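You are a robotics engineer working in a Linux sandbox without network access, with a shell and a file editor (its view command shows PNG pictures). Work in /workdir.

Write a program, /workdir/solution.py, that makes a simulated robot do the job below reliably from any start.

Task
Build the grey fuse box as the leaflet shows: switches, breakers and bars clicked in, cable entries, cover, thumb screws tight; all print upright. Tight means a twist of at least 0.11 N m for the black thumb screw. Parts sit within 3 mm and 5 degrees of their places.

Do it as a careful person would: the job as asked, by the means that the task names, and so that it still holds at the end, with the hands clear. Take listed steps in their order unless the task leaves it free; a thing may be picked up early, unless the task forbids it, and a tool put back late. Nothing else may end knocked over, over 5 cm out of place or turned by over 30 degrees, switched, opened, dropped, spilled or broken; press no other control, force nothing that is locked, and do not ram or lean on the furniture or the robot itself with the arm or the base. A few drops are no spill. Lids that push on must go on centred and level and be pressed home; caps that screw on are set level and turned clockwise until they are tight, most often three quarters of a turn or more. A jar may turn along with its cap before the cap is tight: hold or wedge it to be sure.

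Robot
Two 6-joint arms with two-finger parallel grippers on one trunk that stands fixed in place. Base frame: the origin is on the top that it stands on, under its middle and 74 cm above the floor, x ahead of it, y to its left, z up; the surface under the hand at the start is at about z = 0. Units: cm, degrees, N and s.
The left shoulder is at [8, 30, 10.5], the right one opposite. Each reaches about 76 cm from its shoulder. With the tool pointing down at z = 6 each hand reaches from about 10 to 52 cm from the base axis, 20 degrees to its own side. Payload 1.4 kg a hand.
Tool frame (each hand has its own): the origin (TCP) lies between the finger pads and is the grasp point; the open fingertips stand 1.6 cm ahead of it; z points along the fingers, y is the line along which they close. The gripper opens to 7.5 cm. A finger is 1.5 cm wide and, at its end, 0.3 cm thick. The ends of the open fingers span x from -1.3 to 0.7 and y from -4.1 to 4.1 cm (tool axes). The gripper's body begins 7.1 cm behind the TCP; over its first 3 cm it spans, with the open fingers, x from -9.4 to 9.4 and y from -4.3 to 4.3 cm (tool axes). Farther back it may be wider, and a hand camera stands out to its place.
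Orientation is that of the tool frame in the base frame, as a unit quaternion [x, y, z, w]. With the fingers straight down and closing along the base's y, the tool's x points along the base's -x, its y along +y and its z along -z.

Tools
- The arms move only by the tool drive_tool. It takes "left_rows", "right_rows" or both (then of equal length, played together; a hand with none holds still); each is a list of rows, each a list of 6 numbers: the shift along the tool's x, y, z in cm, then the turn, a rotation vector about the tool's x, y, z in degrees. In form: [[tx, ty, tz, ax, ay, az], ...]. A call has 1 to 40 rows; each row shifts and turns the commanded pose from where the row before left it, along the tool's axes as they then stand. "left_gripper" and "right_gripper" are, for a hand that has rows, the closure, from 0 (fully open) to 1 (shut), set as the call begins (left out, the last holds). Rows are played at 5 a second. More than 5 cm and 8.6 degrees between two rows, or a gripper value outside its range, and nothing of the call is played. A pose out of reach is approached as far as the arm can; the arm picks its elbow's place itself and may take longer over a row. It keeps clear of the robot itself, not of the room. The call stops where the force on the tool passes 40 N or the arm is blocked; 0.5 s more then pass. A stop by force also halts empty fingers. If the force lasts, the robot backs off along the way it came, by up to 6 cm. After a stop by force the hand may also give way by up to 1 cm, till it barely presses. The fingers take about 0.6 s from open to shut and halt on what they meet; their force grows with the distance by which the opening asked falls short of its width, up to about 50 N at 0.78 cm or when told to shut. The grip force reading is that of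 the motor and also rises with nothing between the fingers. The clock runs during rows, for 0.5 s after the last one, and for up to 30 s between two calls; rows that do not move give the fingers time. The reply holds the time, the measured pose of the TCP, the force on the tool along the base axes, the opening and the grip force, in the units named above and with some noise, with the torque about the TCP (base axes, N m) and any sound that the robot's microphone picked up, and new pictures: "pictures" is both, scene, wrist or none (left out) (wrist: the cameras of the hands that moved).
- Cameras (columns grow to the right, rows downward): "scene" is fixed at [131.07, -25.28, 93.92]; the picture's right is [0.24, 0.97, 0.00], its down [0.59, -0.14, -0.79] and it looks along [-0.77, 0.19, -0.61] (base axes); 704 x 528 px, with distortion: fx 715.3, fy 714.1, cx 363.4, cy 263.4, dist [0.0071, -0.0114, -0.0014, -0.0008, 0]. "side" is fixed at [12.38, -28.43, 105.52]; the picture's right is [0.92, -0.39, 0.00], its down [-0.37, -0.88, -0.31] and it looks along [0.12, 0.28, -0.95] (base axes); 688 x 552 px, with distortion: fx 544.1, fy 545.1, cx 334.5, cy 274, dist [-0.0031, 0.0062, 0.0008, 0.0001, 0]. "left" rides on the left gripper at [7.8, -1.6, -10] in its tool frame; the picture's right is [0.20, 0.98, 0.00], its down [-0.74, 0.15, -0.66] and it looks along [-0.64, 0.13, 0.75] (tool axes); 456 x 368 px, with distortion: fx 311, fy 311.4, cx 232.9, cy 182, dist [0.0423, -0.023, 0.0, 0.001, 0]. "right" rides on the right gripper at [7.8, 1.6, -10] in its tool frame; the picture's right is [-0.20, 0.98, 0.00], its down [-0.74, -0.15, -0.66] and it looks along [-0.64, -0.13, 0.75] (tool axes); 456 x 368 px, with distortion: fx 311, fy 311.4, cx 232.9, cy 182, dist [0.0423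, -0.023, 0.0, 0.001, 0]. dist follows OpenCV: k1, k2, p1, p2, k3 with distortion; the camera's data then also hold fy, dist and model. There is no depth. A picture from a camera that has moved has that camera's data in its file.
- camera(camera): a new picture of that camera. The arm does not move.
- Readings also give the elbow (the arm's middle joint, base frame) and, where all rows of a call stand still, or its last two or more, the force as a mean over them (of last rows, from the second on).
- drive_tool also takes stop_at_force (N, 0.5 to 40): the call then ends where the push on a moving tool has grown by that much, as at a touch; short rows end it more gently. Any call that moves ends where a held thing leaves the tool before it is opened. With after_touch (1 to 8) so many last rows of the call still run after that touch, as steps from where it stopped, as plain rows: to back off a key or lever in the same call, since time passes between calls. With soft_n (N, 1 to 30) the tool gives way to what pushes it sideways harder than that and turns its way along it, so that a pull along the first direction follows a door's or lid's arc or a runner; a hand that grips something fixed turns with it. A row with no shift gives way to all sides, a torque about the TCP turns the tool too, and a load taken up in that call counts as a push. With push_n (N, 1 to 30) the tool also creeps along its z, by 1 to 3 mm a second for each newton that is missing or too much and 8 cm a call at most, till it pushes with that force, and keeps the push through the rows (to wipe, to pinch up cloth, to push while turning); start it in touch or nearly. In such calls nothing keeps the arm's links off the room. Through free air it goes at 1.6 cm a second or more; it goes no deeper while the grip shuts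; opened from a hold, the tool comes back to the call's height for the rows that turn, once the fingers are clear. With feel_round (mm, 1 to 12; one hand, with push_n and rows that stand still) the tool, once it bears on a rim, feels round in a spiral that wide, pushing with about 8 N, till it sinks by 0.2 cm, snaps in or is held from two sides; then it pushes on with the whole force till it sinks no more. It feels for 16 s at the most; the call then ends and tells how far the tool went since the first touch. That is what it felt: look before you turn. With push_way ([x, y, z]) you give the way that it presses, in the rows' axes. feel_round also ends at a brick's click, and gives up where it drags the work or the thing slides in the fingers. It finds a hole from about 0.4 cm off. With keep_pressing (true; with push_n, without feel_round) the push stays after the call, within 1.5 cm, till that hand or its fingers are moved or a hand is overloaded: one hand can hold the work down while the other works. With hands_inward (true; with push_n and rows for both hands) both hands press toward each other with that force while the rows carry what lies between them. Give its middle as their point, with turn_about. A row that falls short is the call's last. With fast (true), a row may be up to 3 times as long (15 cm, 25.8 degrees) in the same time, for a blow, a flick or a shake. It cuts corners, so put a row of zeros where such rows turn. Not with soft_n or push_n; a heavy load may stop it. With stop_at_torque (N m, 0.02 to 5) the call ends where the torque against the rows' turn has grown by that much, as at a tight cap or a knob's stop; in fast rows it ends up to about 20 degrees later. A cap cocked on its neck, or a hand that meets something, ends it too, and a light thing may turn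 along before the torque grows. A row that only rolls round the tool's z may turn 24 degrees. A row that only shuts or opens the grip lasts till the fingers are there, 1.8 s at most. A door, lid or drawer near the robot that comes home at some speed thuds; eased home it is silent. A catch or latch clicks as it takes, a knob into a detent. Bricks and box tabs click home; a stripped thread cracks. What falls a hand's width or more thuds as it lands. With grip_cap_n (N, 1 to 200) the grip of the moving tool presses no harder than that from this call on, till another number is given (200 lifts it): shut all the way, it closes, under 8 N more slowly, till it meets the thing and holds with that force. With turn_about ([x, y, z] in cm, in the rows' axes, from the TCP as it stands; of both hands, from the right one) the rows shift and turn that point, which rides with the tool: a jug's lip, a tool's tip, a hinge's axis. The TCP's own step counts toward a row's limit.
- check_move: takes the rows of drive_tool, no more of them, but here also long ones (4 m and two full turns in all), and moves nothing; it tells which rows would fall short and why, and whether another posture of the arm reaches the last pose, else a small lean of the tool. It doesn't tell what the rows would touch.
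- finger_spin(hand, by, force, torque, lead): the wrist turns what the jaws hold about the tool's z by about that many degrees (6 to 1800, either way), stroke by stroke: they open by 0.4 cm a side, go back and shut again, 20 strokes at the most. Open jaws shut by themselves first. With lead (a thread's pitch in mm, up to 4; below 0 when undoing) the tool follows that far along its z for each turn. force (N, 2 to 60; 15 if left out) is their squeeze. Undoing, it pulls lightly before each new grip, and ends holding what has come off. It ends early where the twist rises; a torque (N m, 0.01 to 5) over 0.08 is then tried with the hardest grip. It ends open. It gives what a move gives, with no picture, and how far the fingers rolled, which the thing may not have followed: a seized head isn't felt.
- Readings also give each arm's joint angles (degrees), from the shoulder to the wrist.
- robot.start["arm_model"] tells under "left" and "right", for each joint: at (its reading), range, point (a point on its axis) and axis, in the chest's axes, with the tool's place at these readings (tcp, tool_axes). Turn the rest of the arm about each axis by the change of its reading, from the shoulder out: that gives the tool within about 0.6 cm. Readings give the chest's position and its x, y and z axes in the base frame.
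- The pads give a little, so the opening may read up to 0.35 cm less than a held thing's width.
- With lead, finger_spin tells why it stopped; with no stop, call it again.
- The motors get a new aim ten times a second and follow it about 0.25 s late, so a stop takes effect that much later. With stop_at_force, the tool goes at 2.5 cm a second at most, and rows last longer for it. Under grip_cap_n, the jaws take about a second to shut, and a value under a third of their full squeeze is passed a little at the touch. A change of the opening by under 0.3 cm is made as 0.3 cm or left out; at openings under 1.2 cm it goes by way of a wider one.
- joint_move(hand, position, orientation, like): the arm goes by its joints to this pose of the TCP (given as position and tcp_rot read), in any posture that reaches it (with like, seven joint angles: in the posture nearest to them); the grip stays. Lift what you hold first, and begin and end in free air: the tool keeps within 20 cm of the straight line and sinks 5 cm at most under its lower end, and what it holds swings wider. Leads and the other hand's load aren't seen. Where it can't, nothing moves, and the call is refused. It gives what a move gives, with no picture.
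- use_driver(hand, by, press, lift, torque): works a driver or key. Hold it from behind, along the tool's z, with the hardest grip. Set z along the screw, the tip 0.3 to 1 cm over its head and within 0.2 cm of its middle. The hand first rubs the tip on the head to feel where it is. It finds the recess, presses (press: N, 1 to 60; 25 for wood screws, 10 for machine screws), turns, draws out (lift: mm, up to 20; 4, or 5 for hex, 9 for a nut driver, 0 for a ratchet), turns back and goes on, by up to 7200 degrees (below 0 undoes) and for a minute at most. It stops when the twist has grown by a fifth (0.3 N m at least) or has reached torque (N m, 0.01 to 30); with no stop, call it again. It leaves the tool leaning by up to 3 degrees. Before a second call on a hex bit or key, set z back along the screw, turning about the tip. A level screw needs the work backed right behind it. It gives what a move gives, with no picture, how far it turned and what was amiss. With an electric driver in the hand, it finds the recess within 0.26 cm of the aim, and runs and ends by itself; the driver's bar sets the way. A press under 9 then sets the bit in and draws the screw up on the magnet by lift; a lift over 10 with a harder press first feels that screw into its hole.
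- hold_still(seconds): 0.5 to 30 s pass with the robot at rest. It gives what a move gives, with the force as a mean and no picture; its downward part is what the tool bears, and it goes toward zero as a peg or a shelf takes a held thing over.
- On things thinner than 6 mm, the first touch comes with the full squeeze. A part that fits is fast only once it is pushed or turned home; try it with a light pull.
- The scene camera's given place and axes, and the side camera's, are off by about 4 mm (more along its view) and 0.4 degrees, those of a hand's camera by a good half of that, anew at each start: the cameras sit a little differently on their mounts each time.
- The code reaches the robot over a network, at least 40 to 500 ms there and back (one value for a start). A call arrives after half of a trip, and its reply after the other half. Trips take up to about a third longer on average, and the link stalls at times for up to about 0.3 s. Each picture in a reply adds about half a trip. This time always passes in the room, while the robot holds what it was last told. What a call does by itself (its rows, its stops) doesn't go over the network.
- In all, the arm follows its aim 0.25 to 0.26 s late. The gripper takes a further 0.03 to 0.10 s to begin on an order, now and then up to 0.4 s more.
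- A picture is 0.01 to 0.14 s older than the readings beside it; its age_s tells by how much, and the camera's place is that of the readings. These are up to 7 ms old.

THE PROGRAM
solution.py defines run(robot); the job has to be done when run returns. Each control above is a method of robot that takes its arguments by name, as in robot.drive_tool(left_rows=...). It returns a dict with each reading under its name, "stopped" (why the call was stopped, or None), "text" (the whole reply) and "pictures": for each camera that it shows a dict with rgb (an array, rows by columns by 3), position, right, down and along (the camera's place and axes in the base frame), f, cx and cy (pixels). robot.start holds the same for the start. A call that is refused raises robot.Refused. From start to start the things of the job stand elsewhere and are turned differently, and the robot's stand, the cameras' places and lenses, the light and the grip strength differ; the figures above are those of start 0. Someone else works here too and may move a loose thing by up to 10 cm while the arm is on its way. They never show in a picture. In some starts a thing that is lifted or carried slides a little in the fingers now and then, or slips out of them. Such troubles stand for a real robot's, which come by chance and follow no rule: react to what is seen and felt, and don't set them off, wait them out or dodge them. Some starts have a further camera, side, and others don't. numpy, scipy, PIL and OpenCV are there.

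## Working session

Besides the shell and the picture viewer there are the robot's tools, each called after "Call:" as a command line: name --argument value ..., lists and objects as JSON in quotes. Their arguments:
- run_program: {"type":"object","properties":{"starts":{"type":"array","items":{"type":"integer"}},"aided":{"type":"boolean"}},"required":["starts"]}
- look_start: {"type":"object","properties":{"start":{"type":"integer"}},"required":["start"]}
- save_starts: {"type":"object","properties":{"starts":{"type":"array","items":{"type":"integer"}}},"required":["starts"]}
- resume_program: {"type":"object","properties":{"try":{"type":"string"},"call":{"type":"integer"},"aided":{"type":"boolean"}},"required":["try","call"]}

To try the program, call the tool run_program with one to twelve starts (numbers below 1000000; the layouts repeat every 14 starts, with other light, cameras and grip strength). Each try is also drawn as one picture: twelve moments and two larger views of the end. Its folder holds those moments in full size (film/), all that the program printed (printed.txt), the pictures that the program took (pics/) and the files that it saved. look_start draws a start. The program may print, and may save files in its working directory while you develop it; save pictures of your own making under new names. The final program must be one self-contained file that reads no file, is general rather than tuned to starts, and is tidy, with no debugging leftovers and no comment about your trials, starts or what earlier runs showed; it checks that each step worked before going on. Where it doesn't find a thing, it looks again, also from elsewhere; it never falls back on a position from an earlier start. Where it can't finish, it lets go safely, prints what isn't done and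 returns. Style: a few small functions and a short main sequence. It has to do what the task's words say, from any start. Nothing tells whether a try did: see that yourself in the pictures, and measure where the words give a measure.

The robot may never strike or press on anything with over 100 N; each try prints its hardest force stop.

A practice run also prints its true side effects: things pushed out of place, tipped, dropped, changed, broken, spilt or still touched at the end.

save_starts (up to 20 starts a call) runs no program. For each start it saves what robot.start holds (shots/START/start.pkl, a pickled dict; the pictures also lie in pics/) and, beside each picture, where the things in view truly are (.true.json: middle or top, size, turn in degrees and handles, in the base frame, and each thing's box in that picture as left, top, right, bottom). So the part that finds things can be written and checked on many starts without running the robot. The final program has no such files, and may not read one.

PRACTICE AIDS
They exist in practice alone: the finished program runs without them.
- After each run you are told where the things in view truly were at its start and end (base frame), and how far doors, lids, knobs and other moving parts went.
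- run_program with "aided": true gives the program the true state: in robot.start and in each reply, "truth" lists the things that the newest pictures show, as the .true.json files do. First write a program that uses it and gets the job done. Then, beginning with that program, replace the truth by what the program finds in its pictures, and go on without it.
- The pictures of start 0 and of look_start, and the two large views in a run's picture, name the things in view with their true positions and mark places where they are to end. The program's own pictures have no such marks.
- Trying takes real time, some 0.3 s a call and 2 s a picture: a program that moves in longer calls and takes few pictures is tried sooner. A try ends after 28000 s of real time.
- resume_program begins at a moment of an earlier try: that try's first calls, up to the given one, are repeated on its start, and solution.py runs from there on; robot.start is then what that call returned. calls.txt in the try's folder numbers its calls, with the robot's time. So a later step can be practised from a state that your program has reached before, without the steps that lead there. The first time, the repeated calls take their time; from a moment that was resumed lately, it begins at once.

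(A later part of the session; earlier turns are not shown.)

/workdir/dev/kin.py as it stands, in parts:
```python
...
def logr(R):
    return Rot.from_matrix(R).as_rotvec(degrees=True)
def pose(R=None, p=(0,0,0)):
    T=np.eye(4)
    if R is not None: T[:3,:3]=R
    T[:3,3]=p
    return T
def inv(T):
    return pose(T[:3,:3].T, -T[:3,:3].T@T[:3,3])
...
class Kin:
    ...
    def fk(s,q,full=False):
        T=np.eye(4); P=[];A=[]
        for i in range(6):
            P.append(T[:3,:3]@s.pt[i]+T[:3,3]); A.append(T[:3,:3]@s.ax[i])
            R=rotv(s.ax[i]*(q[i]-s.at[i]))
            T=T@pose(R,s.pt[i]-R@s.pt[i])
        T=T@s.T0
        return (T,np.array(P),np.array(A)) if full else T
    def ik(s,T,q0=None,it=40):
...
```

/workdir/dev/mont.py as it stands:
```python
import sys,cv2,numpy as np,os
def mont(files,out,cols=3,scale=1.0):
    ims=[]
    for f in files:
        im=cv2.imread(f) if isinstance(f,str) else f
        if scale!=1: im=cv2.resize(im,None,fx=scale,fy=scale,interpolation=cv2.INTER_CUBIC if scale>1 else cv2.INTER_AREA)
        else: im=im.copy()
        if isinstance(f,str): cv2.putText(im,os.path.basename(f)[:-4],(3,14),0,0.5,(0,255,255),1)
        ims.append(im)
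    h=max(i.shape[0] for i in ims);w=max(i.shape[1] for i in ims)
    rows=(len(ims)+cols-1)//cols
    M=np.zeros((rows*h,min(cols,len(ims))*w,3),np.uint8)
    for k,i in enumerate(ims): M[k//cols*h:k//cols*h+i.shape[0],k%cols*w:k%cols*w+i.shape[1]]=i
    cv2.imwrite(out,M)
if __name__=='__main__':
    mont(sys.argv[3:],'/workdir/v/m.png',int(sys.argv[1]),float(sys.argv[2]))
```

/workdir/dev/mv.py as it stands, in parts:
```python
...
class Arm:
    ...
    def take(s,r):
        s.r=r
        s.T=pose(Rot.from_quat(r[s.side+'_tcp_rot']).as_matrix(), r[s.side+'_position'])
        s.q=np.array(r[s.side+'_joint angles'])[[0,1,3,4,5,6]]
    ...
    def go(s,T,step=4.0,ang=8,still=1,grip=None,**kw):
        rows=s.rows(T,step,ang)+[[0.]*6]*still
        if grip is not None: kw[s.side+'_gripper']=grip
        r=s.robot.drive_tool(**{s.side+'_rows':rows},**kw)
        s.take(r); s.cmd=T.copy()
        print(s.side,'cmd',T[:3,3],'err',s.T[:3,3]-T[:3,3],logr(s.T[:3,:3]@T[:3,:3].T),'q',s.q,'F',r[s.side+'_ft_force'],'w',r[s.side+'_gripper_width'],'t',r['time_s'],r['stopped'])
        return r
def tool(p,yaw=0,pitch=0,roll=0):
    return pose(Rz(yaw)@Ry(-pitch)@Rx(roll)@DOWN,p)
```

View /workdir/v/m.png

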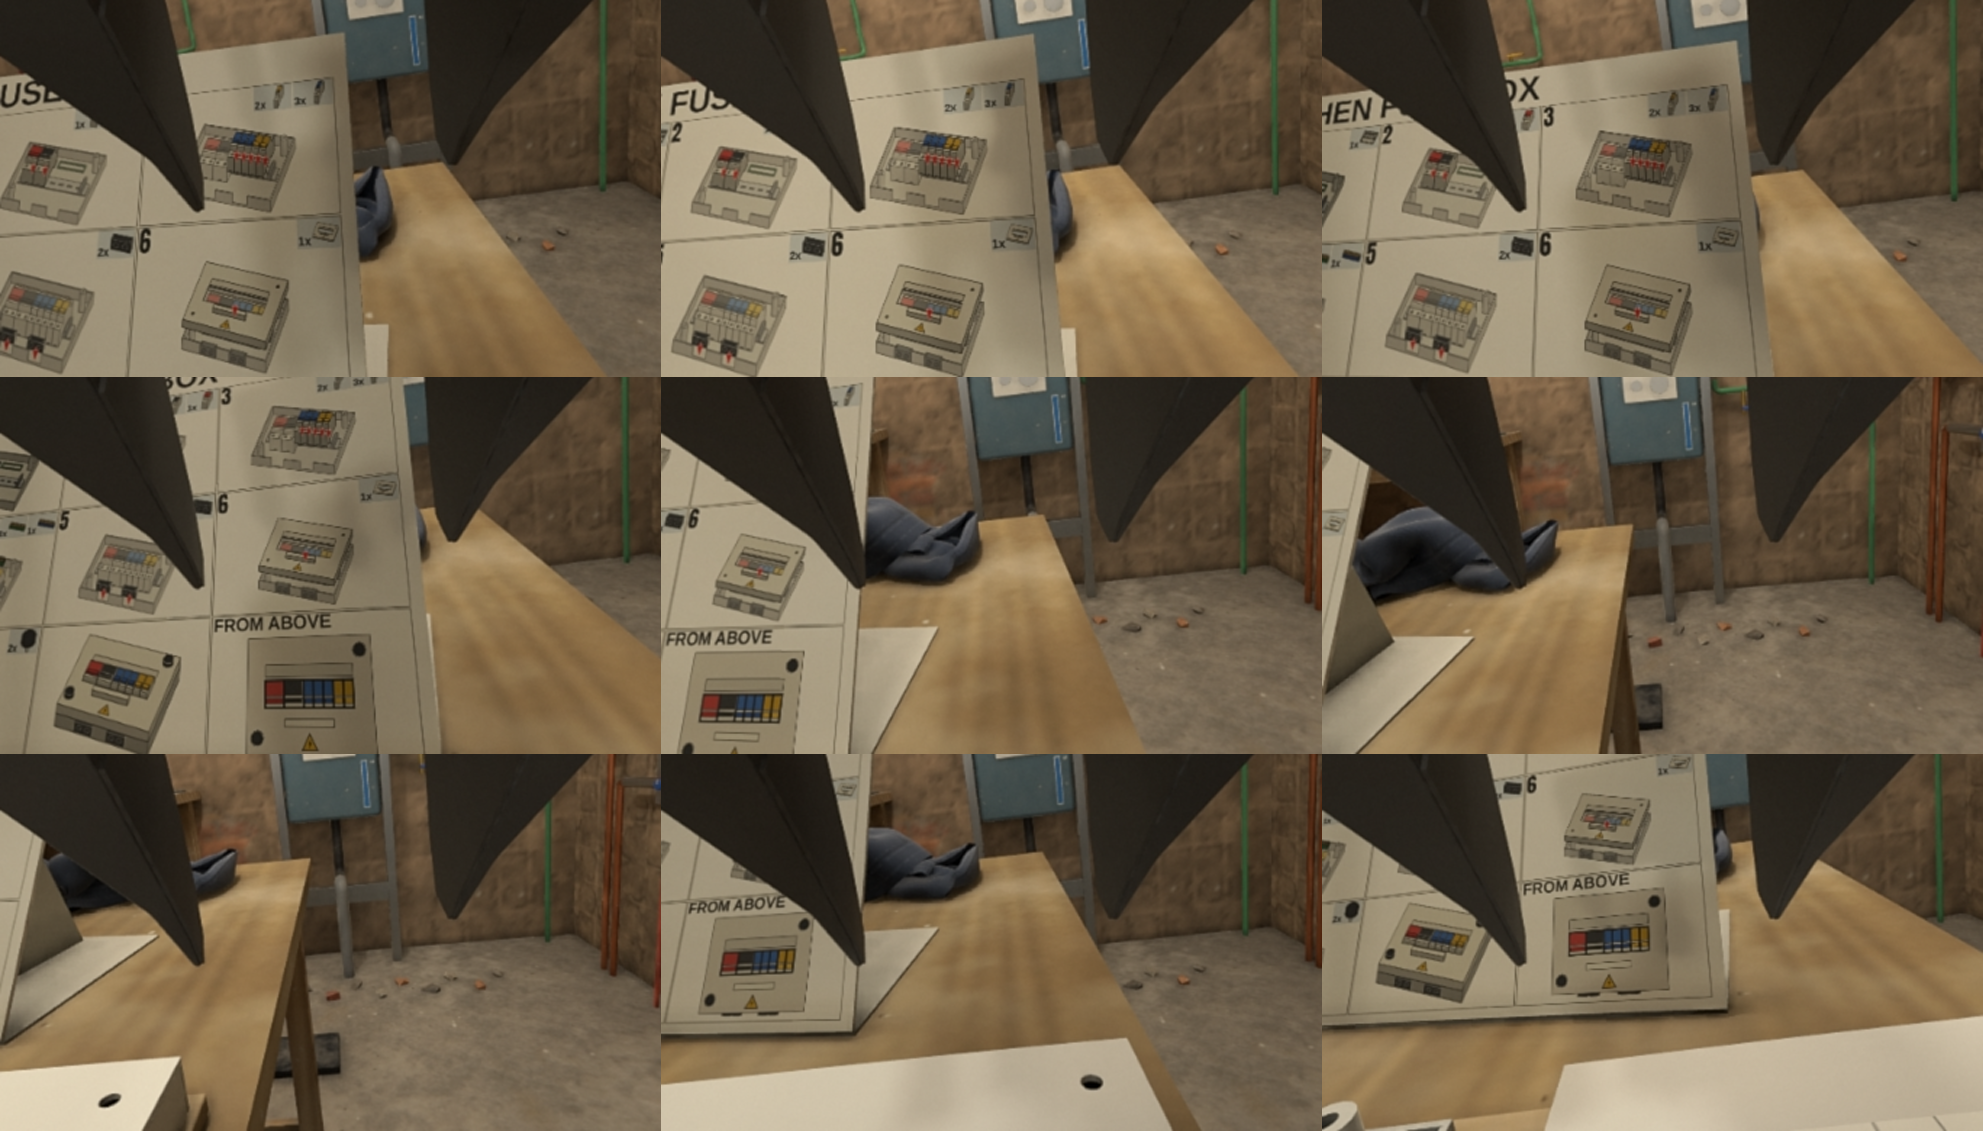

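```bash
cd /workdir; cat >> dev/mv.py <<'EOF'
def campose(pic):
    return pose(Rot.from_matrix(np.array([pic['right'],pic['down'],pic['along']]).T).as_matrix(),pic['position'])
SH={'left':np.array([6,30.]),'right':np.array([6,-30.])}
def mount(robot,side):
    r=robot.start
    T=pose(Rot.from_quat(r[side+'_tcp_rot']).as_matrix(), r[side+'_position'])
    return inv(T)@campose(r['pictures'][side])
def look_pose(arm,M,target,dist,dyaw=0,pitch=0,roll=0,px=(228,90)):
    """tool pose which shows target at px from dist"""
    t=np.array(target,float); d=t[:2]-SH[arm.side]
    yaw=np.degrees(np.arctan2(d[1],d[0]))+dyaw
    T=tool([0,0,0],yaw,pitch,roll)
    v=np.array([(px[0]-233)/311,(px[1]-182)/311,1]); v*=dist/np.linalg.norm(v)
    T[:3,3]=t-T[:3,:3]@(M[:3,:3]@v+M[:3,3])
    return T
def ok(arm,T,margin=2):
    q,e=arm.kin.ik(T,arm.q)
    return e<0.05 and (q>arm.kin.rng[:,0]+margin).all() and (q<arm.kin.rng[:,1]-margin).all()
def jgo(arm,T,grip=None,**kw):
    """joint space path"""
    q0,_=arm.kin.ik(arm.cmd,arm.q); q1,e=arm.kin.ik(T,q0)
    for n in range(1,39):
        P=[arm.cmd]+[arm.kin.fk(q0+(q1-q0)*i/n) for i in range(1,n)]+[T]
        D=[inv(a)@b for a,b in zip(P,P[1:])]
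        rows=[[*map(float,d[:3,3]),*map(float,logr(d[:3,:3]))] for d in D]
        if max(np.linalg.norm(r[:3]) for r in rows)<4.2 and max(np.linalg.norm(r[3:]) for r in rows)<8.2: break
    if grip is not None: kw[arm.side+'_gripper']=grip
    r=arm.robot.drive_tool(**{arm.side+'_rows':rows+[[0.]*6]},**kw)
    arm.take(r); arm.cmd=T.copy()
    print(arm.side,'cmd',T[:3,3],'err',arm.T[:3,3]-T[:3,3],logr(arm.T[:3,:3]@T[:3,:3].T),'q',arm.q,'t',r['time_s'],r['stopped'])
    return r
def keep(r,name):
    pickle.dump(r,open(name+'.pkl','wb'))
EOF
cat > solution.py <<'EOF'
import sys,os,pickle
sys.path.insert(0,'/workdir/dev')
def run(robot):
    from mv import Arm,tool,np,mount,look_pose,ok,jgo,keep
    L=Arm(robot,'left');R=Arm(robot,'right')
    keep(robot.start,'s000')
    L.go(tool([36,30,18],0,20)); R.go(tool([36,-30,18],0,20))
    n=0
    def views(A,specs):
        nonlocal n
        M=mount(robot,A.side)
        for sp in specs:
            T=look_pose(A,M,*sp)
            if not ok(A,T) or T[2,3]<11.5: print('skip',sp,T[:3,3]); continue
            n+=1; keep(jgo(A,T,pictures='wrist'),f's{n:03d}')
    views(R,[((36,0,3),27,dy,p) for dy,p in ((0,5),(-35,5),(-60,10),(35,10),(0,20))]+[((36,0,3),35,0,15),((27,0,5),20,0,0),((27,0,5),20,-50,0),((43,0,2),24,-20,10),((39,-8,4),21,-30,0),((39,-26,3),30,0,10),((39,-26,3),28,60,10),((39,-26,3),28,-60,10),((20,-18.5,2),22,0,-10),((23,2,2),22,0,-5)])
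    jgo(R,tool([26,-30,18],0,15))
    views(L,[((36,0,3),27,dy,p) for dy,p in ((0,5),(35,5),(-35,10))]+[((28.5,25,8),16,0,-5),((28.5,18,8),16,30,-5),((28.5,32,8),16,0,-5),((41.5,23.6,7),18,0,0),((41.5,23.6,6),18,-50,5),((51,19,3),22,0,15),((51,19,3),22,-50,15),((51,19,3),22,50,15),((41,33,2),21,0,-5),((41,33,2),21,-60,0),((41,33,2),21,60,0)])
    jgo(L,tool([26,30,18],0,15))
EOF
```

```text
(no output)
```

Call:
run_program --starts '[0]' --aided true

```text
start 0: the program ran to its end; ended at 49 s after 21 calls; force stops 0; side effects: none; picture: runs/004_start0/film.png
truly, at the start (base frame, cm): black cable entry middle [23.1, 1.9, 2.6], turned -69.0 degrees; black cable entry middle [15.4, -36.7, 1.4], turned -146.0 degrees; white fuse box cover middle [39.5, -26.0, 3.3], turned -90.0 degrees; red main switch middle [41.5, 23.6, 5.0], turned -90.0 degrees; black trip switch middle [51.7, 19.1, 2.6], turned 0.0 degrees; blue circuit breaker middle [28.5, 15.6, 5.0], turned -90.0 degrees; blue circuit breaker middle [28.5, 25.2, 5.0], turned -90.0 degrees; blue circuit breaker middle [28.5, 30.0, 5.0], turned -90.0 degrees; yellow circuit breaker middle [28.5, 20.4, 5.0], turned -90.0 degrees; yellow circuit breaker middle [28.5, 34.8, 5.0], turned -90.0 degrees; blue neutral bar middle [41.5, 29.6, 2.5], turned 0.0 degrees; green earth bar middle [41.0, 36.2, 1.9], turned -169.0 degrees; black thumb screw middle [6.9, 2.1, 1.3], turned 126.0 degrees; black thumb screw middle [20.3, -18.5, 1.9], turned -6.0 degrees; grey fuse box middle [36.0, 0.0, 4.2], turned -90.0 degrees; fuse box kit board middle [36.0, 0.0, 1.5], turned -90.0 degrees
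truly, at the end (base frame, cm): black cable entry middle [23.1, 1.9, 2.6], turned -69.0 degrees; black cable entry middle [15.4, -36.7, 1.4], turned -146.0 degrees; white fuse box cover middle [39.5, -26.0, 3.3], turned -90.0 degrees; red main switch middle [41.5, 23.6, 5.0], turned -90.0 degrees; black trip switch middle [51.7, 19.1, 2.6], turned 0.0 degrees; blue circuit breaker middle [28.5, 15.6, 5.0], turned -90.0 degrees; blue circuit breaker middle [28.5, 25.2, 5.0], turned -90.0 degrees; blue circuit breaker middle [28.5, 30.0, 5.0], turned -90.0 degrees; yellow circuit breaker middle [28.5, 20.4, 5.0], turned -90.0 degrees; yellow circuit breaker middle [28.5, 34.8, 5.0], turned -90.0 degrees; blue neutral bar middle [41.5, 29.6, 2.5], turned 0.0 degrees; green earth bar middle [41.0, 36.2, 1.9], turned -169.0 degrees; black thumb screw middle [6.9, 2.1, 1.3], turned 126.0 degrees; black thumb screw middle [20.3, -18.5, 1.9], turned -6.0 degrees; grey fuse box middle [36.0, 0.0, 4.2], turned -90.0 degrees; fuse box kit board middle [36.0, 0.0, 1.5], turned -90.0 degrees
9] err [0.23 0.08 0.22] [ 0.22 -0.2  -0.04] q [48.5  8.3 71.3 85.1 91.   3.4] t 9.0 None
right cmd [26.45  0.05 13.14] err [ 0.25 -0.53 -0.26] [-0.57  0.09 -0.39] q [55.  31.4 63.6 85.5 90.3  0.4] t 10.5 None
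right cmd [26.68  0.46 13.14] err [ 0.03  0.1  -0.23] [-0.22 -0.12  0.61] q [51.1 29.3 66.7 84.1 90.2 45.5] t 12.8 None
skip ((43, 0, 2), 24, -20, 10) [39.01 -0.44 13.27]
skip ((39, -8, 4), 21, -30, 0) [38.28 -7.46 13.05]
right cmd [ 31.62 -25.4   19.22] err [ 0.07 -0.04 -0.27] [-0.26 -0.02 -0.03] q [10.1 -0.2 89.1 81.2 90.8  3.1] t 15.3 None
right cmd [ 35.41 -31.14  17.57] err [-0.07  0.   -0.01] [-0.39 -0.01 -0.18] q [  0.5   5.9  85.7  84.3  81.2 -66. ] t 17.8 None
right cmd [ 36.34 -20.32  17.57] err [-0.01  0.02  0.11] [ 0.19 -0.33  0.35] q [15.3 11.3 79.1 85.4 99.1 67.7] t 21.8 None
right cmd [ 20.08 -17.55  12.  ] err [ 0.25 -0.16  0.14] [-0.47 -0.06 -0.53] q [ 40.3   0.7 107.4  82.2  90.1   1.5] t 25.1 None
skip ((23, 2, 2), 22, 0, -5) [22.3   2.13 12.02]
right cmd [ 26. -30.  18.] err [-0.32  0.   -0.25] [-0.21  0.3  -0.14] q [  0.1 -18.8 107.3  76.7  90.2   0.3] t 27.2 None
skip ((36, 0, 3), 27, 0, 5) [32.64  2.88 17.02]
skip ((36, 0, 3), 27, 35, 5) [31.6   0.43 17.02]
left cmd [34.69  5.47 16.58] err [ 0.03  0.26 -0.02] [-0.01 -0.15  0.36] q [ 41.6  25.5  63.   83.6  83.9 -37.7] t 30.0 None
left cmd [30.27 25.06 12.22] err [ 0.04 -0.29  0.09] [ 0.04  0.42 -0.69] q [12.3  9.3 96.1 79.9 90.  -0.9] t 32.7 None
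left cmd [30.19 18.5  12.22] err [-0.03  0.15 -0.14] [ 0.07  0.05 -0.21] q [20.5 11.9 93.5 79.4 88.2 22.2] t 34.0 None
left cmd [30.16 32.59 12.22] err [ 0.15 -0.12 -0.01] [ 0.09  0.17 -0.15] q [-5.6  8.3 97.6 79.4 90.2 -0.6] t 35.7 None
skip ((41.5, 23.6, 7), 18, 0, 0) [42.06 23.8  13.17]
left cmd [41.75 23.77 12.19] err [-0.26  0.18  0.  ] [ 0.31 -0.07  0.68] q [ 13.2  23.1  76.8  76.7  86.7 -46.3] t 38.4 None
left cmd [47.49 19.88 12.18] err [-0.18  0.26  0.02] [-0.1   0.07 -0.41] q [13.4 30.9 65.1 69.1 89.7 -0.7] t 40.5 None
left cmd [49.41 22.26 12.18] err [-0.03 -0.05  0.07] [ 0.26 -0.14  0.39] q [ 10.3  37.8  53.6  79.4  78.3 -52.2] t 42.8 None
left cmd [48.07 16.87 12.18] err [0.03 0.04 0.08] [-0.34  0.15 -0.22] q [ 17.2  38.2  52.9  79.9 101.6  52.3] t 46.3 None
skip ((41, 33, 2), 21, 0, -5) [41.06 33.09 10.92]
skip ((41, 33, 2), 21, -60, 0) [40.66 33.63 10.9 ]
skip ((41, 33, 2), 21, 60, 0) [40.62 32.39 10.9 ]
left cmd [26. 30. 18.] err [-0.11 -0.18 -0.13] [ 0.01  0.64 -0.11] q [  0.5 -18.  106.5  77.1  90.1   0.4] t 48.8 None
```

```bash
cd /workdir; ls runs/004_start0 runs/004_start0/pics | grep -v json | tr '\n' ' '; python3 -c "
import sys,glob,cv2
sys.path.insert(0,'dev')
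from mont import mont
fs=sorted(f for f in glob.glob('runs/004_start0/pics/*right.png') if '/000' not in f)
mont([cv2.imread(f)[:270] for f in fs],'v/m.png',3,1.4)
fs=sorted(f for f in glob.glob('runs/004_start0/pics/*left.png') if '/000' not in f)
mont([cv2.imread(f)[:270] for f in fs],'v/m2.png',3,1.4)
"
```

```text
runs/004_start0: calls.txt film film.png pics printed.txt s000.pkl s001.pkl s002.pkl s003.pkl s004.pkl s005.pkl s006.pkl s007.pkl s008.pkl s009.pkl s010.pkl s011.pkl s012.pkl s013.pkl s014.pkl s015.pkl s016.pkl s017.pkl solution.py  runs/004_start0/pics: 000_left.png 000_right.png 000_scene.png 000_side.png 003_right.png 005_right.png 006_right.png 007_right.png 008_right.png 010_right.png 011_right.png 013_right.png 014_right.png 017_left.png 018_left.png 020_left.png 021_left.png 022_left.png 024_left.png 025_left.png 026_left.png 
```

View /workdir/v/m.png

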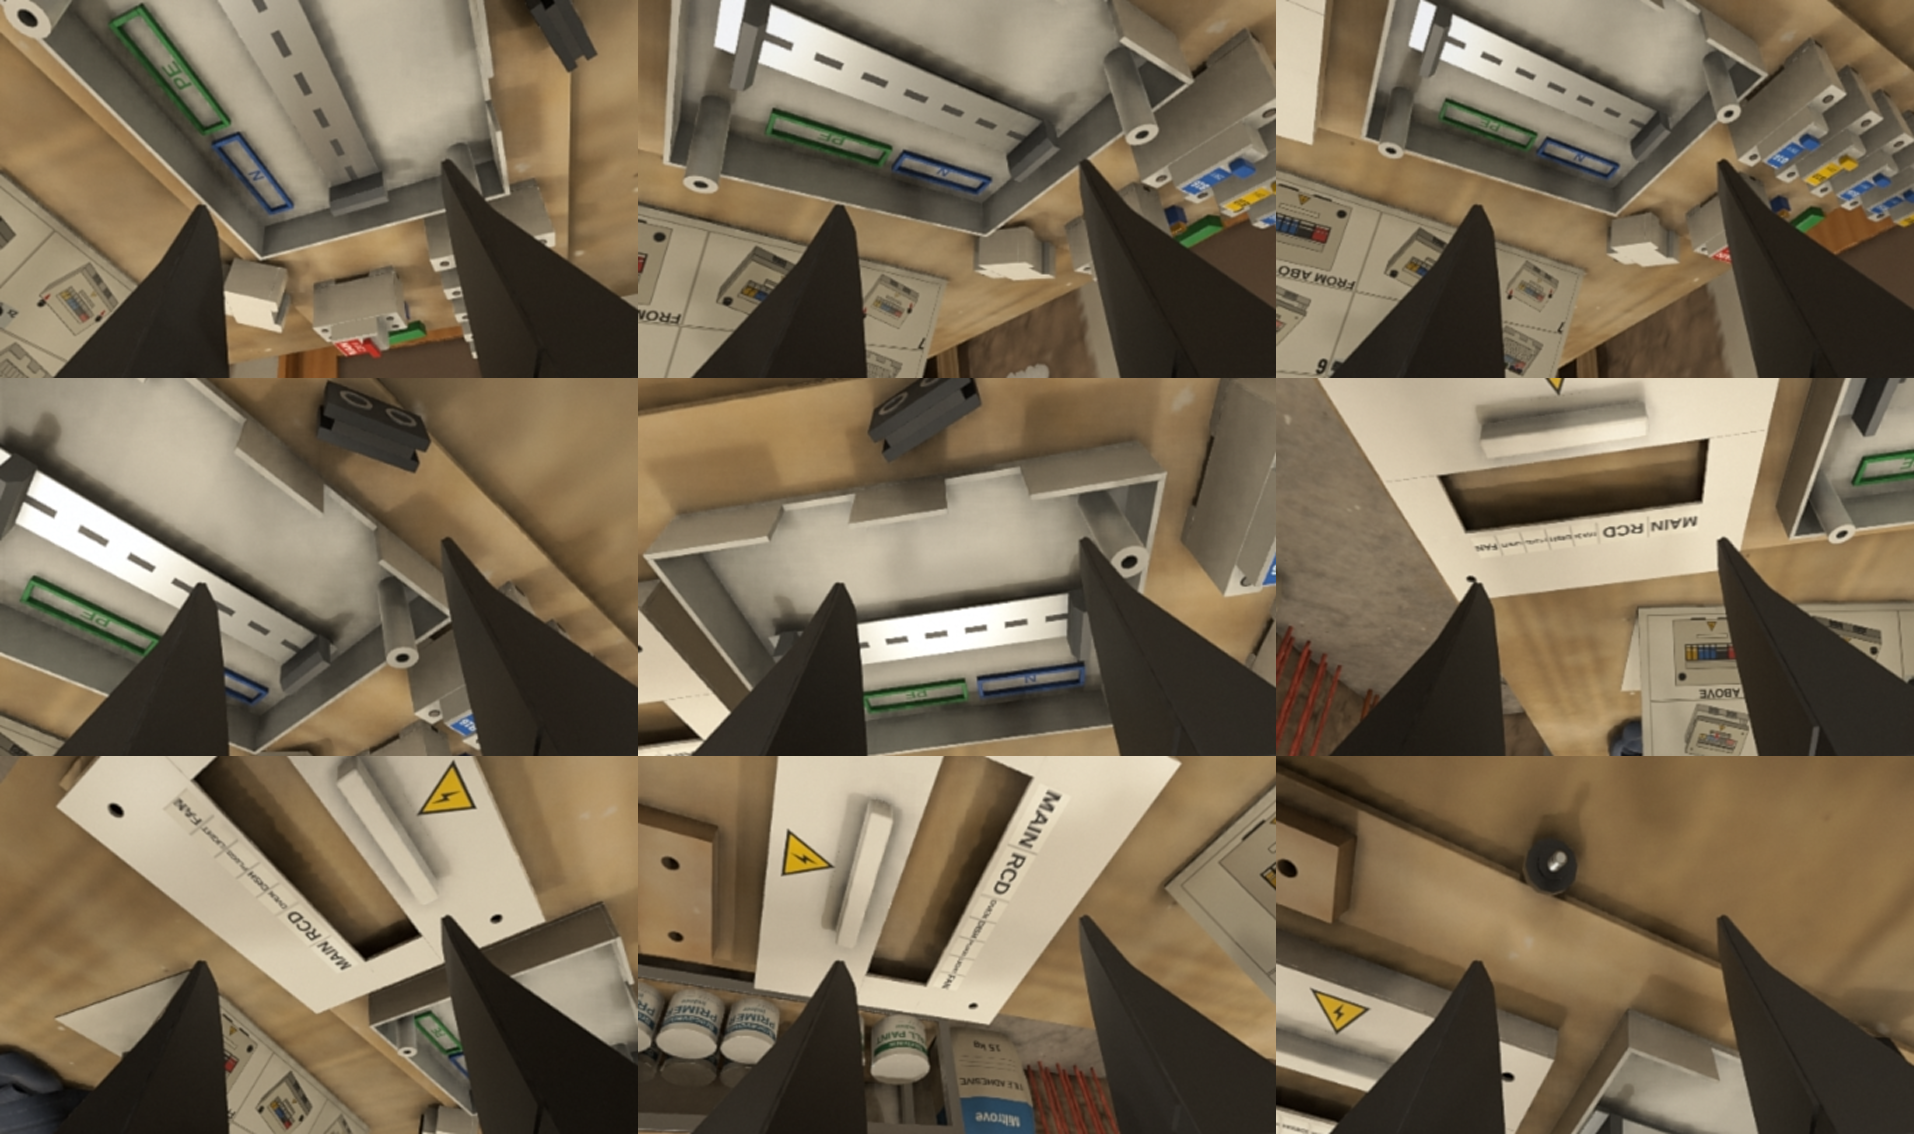

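View /workdir/v/m2.png

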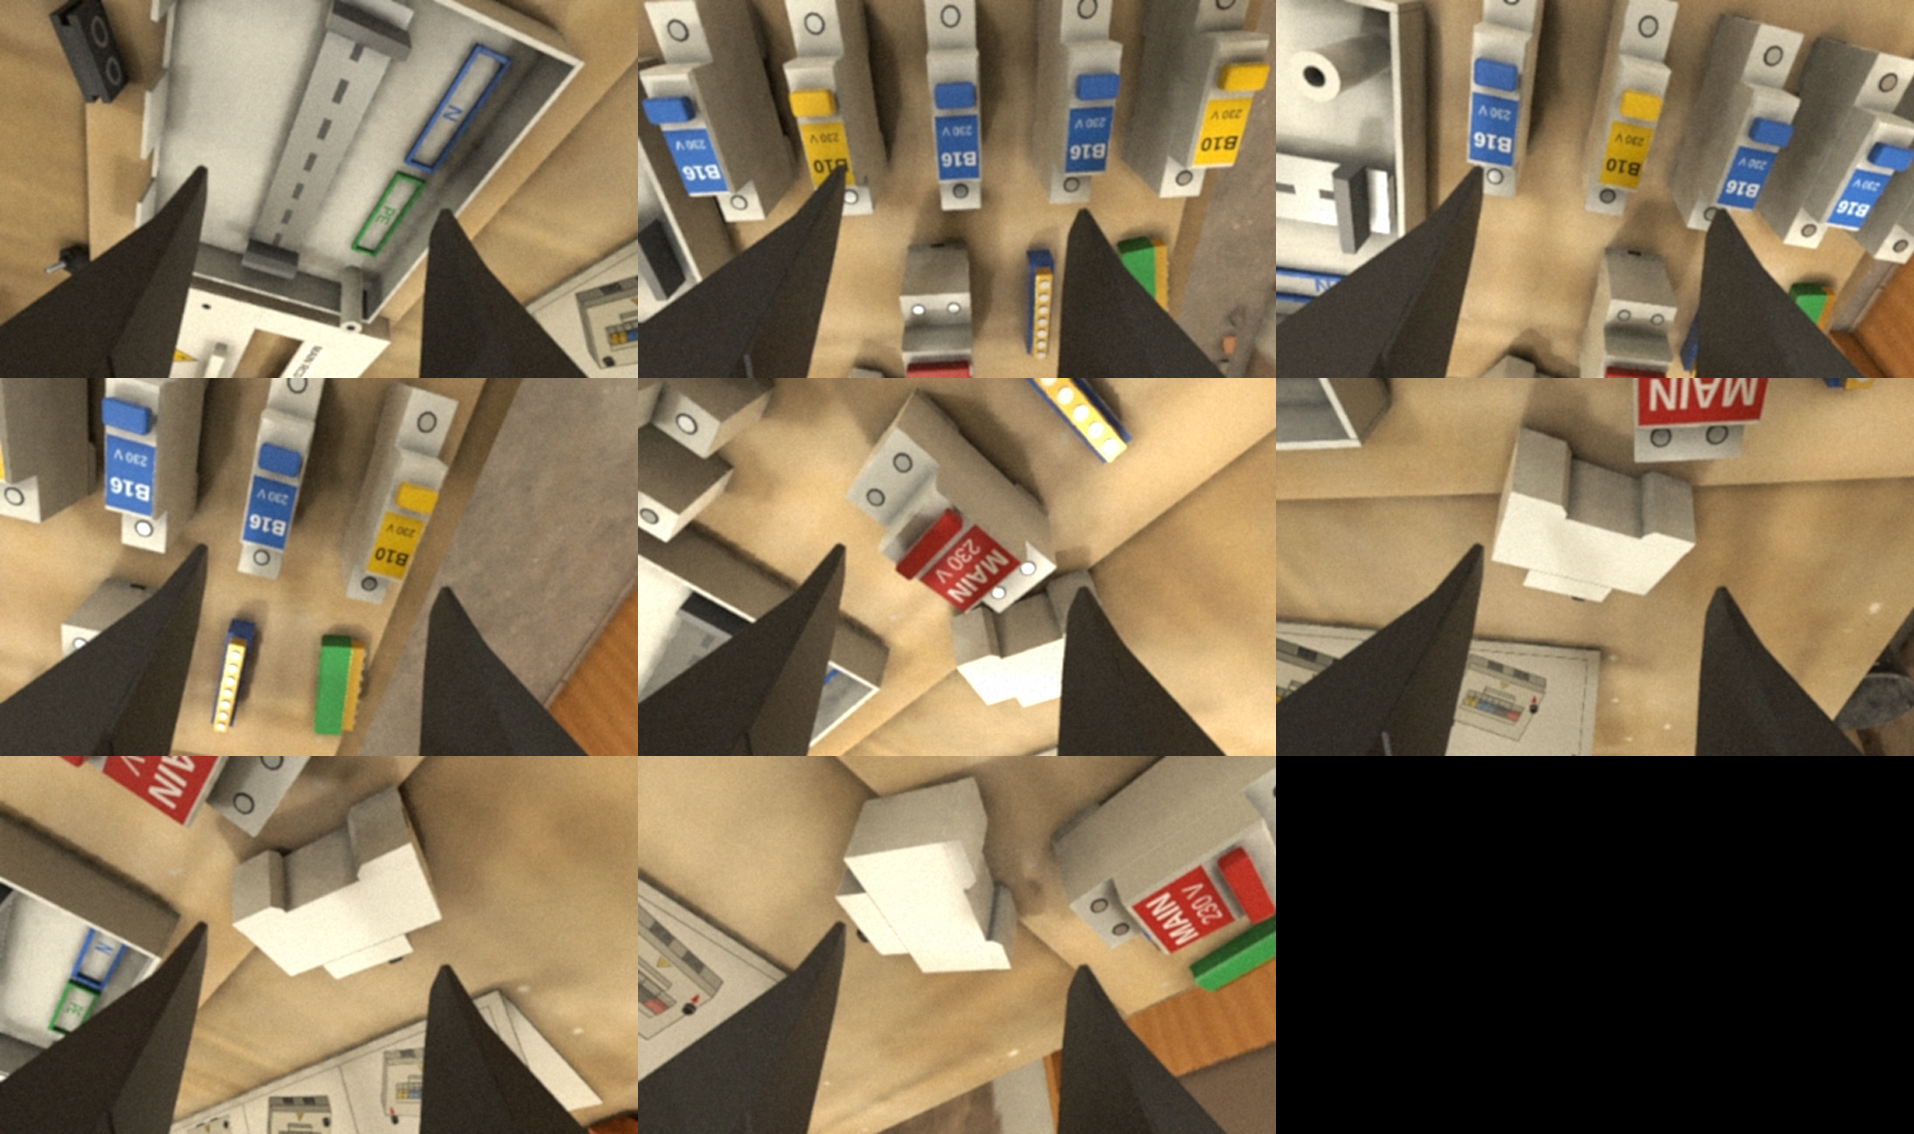

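```bash
cd /workdir; cat >> dev/mv.py <<'EOF'
def best_look(A,M,target,dist,dyaw,zmin=11.5,px=(228,90),pitches=range(-30,50,5),roll=0):
    for p in pitches:
        T=look_pose(A,M,target,dist,dyaw,p,roll,px)
        if T[2,3]>=zmin and ok(A,T): return T
EOF
cat > solution.py <<'EOF'
import sys,os,pickle,time
sys.path.insert(0,'/workdir/dev')
def run(robot):
    from mv import Arm,tool,np,mount,look_pose,ok,jgo,keep,best_look,SH
    t0=time.time(); print('t0',t0)
    L=Arm(robot,'left');R=Arm(robot,'right')
    keep(robot.start,'s000')
    truth=robot.start['truth']
    print(type(truth))
    things=truth['things'] if isinstance(truth,dict) else truth
    L.go(tool([36,30,18],0,20)); R.go(tool([36,-30,18],0,20))
    n=0
    box=np.array([t for t in things if t['name']=='grey fuse box'][0]['centre'])
    def views(A,specs):
        nonlocal n
        M=mount(robot,A.side)
        for sp in specs:
            T=best_look(A,M,*sp)
            if T is None: print('skip',sp); continue
            n+=1; r=jgo(A,T,pictures='wrist'); r['aim']=sp; keep(r,f's{n:03d}')
    def of(*words): return [t for t in things if any(w in t['name'] for w in words)]
    sp=[(box-[0,0,1],27,dy) for dy in (-70,-35,0,35)]
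    sp+=[(of('cover')[0]['centre'],30,dy) for dy in (60,0,-60)]
    for t in of('screw','entry'):
        if t['centre'][1]<3: sp+=[(t['centre'],22,dy,11.0) for dy in (-40,40)]
    views(R,sp)
    jgo(R,tool([26,-30,18],0,15))
    sp=[(box-[0,0,1],27,dy) for dy in (70,35,0,-35)]
    for t in of('screw','entry'):
        if t['centre'][1]>=3: sp+=[(t['centre'],22,dy) for dy in (-40,40)]
    for t in of('switch','bar'):
        sp+=[(t['centre'],23,dy) for dy in (-60,60)]
    sp+=[(box+[-7.5,25,1],21,dy) for dy in (70,0,-70)]
    views(L,sp)
    jgo(L,tool([26,30,18],0,15))
    print('real',time.time()-t0)
EOF
```

```text
(no output)
```

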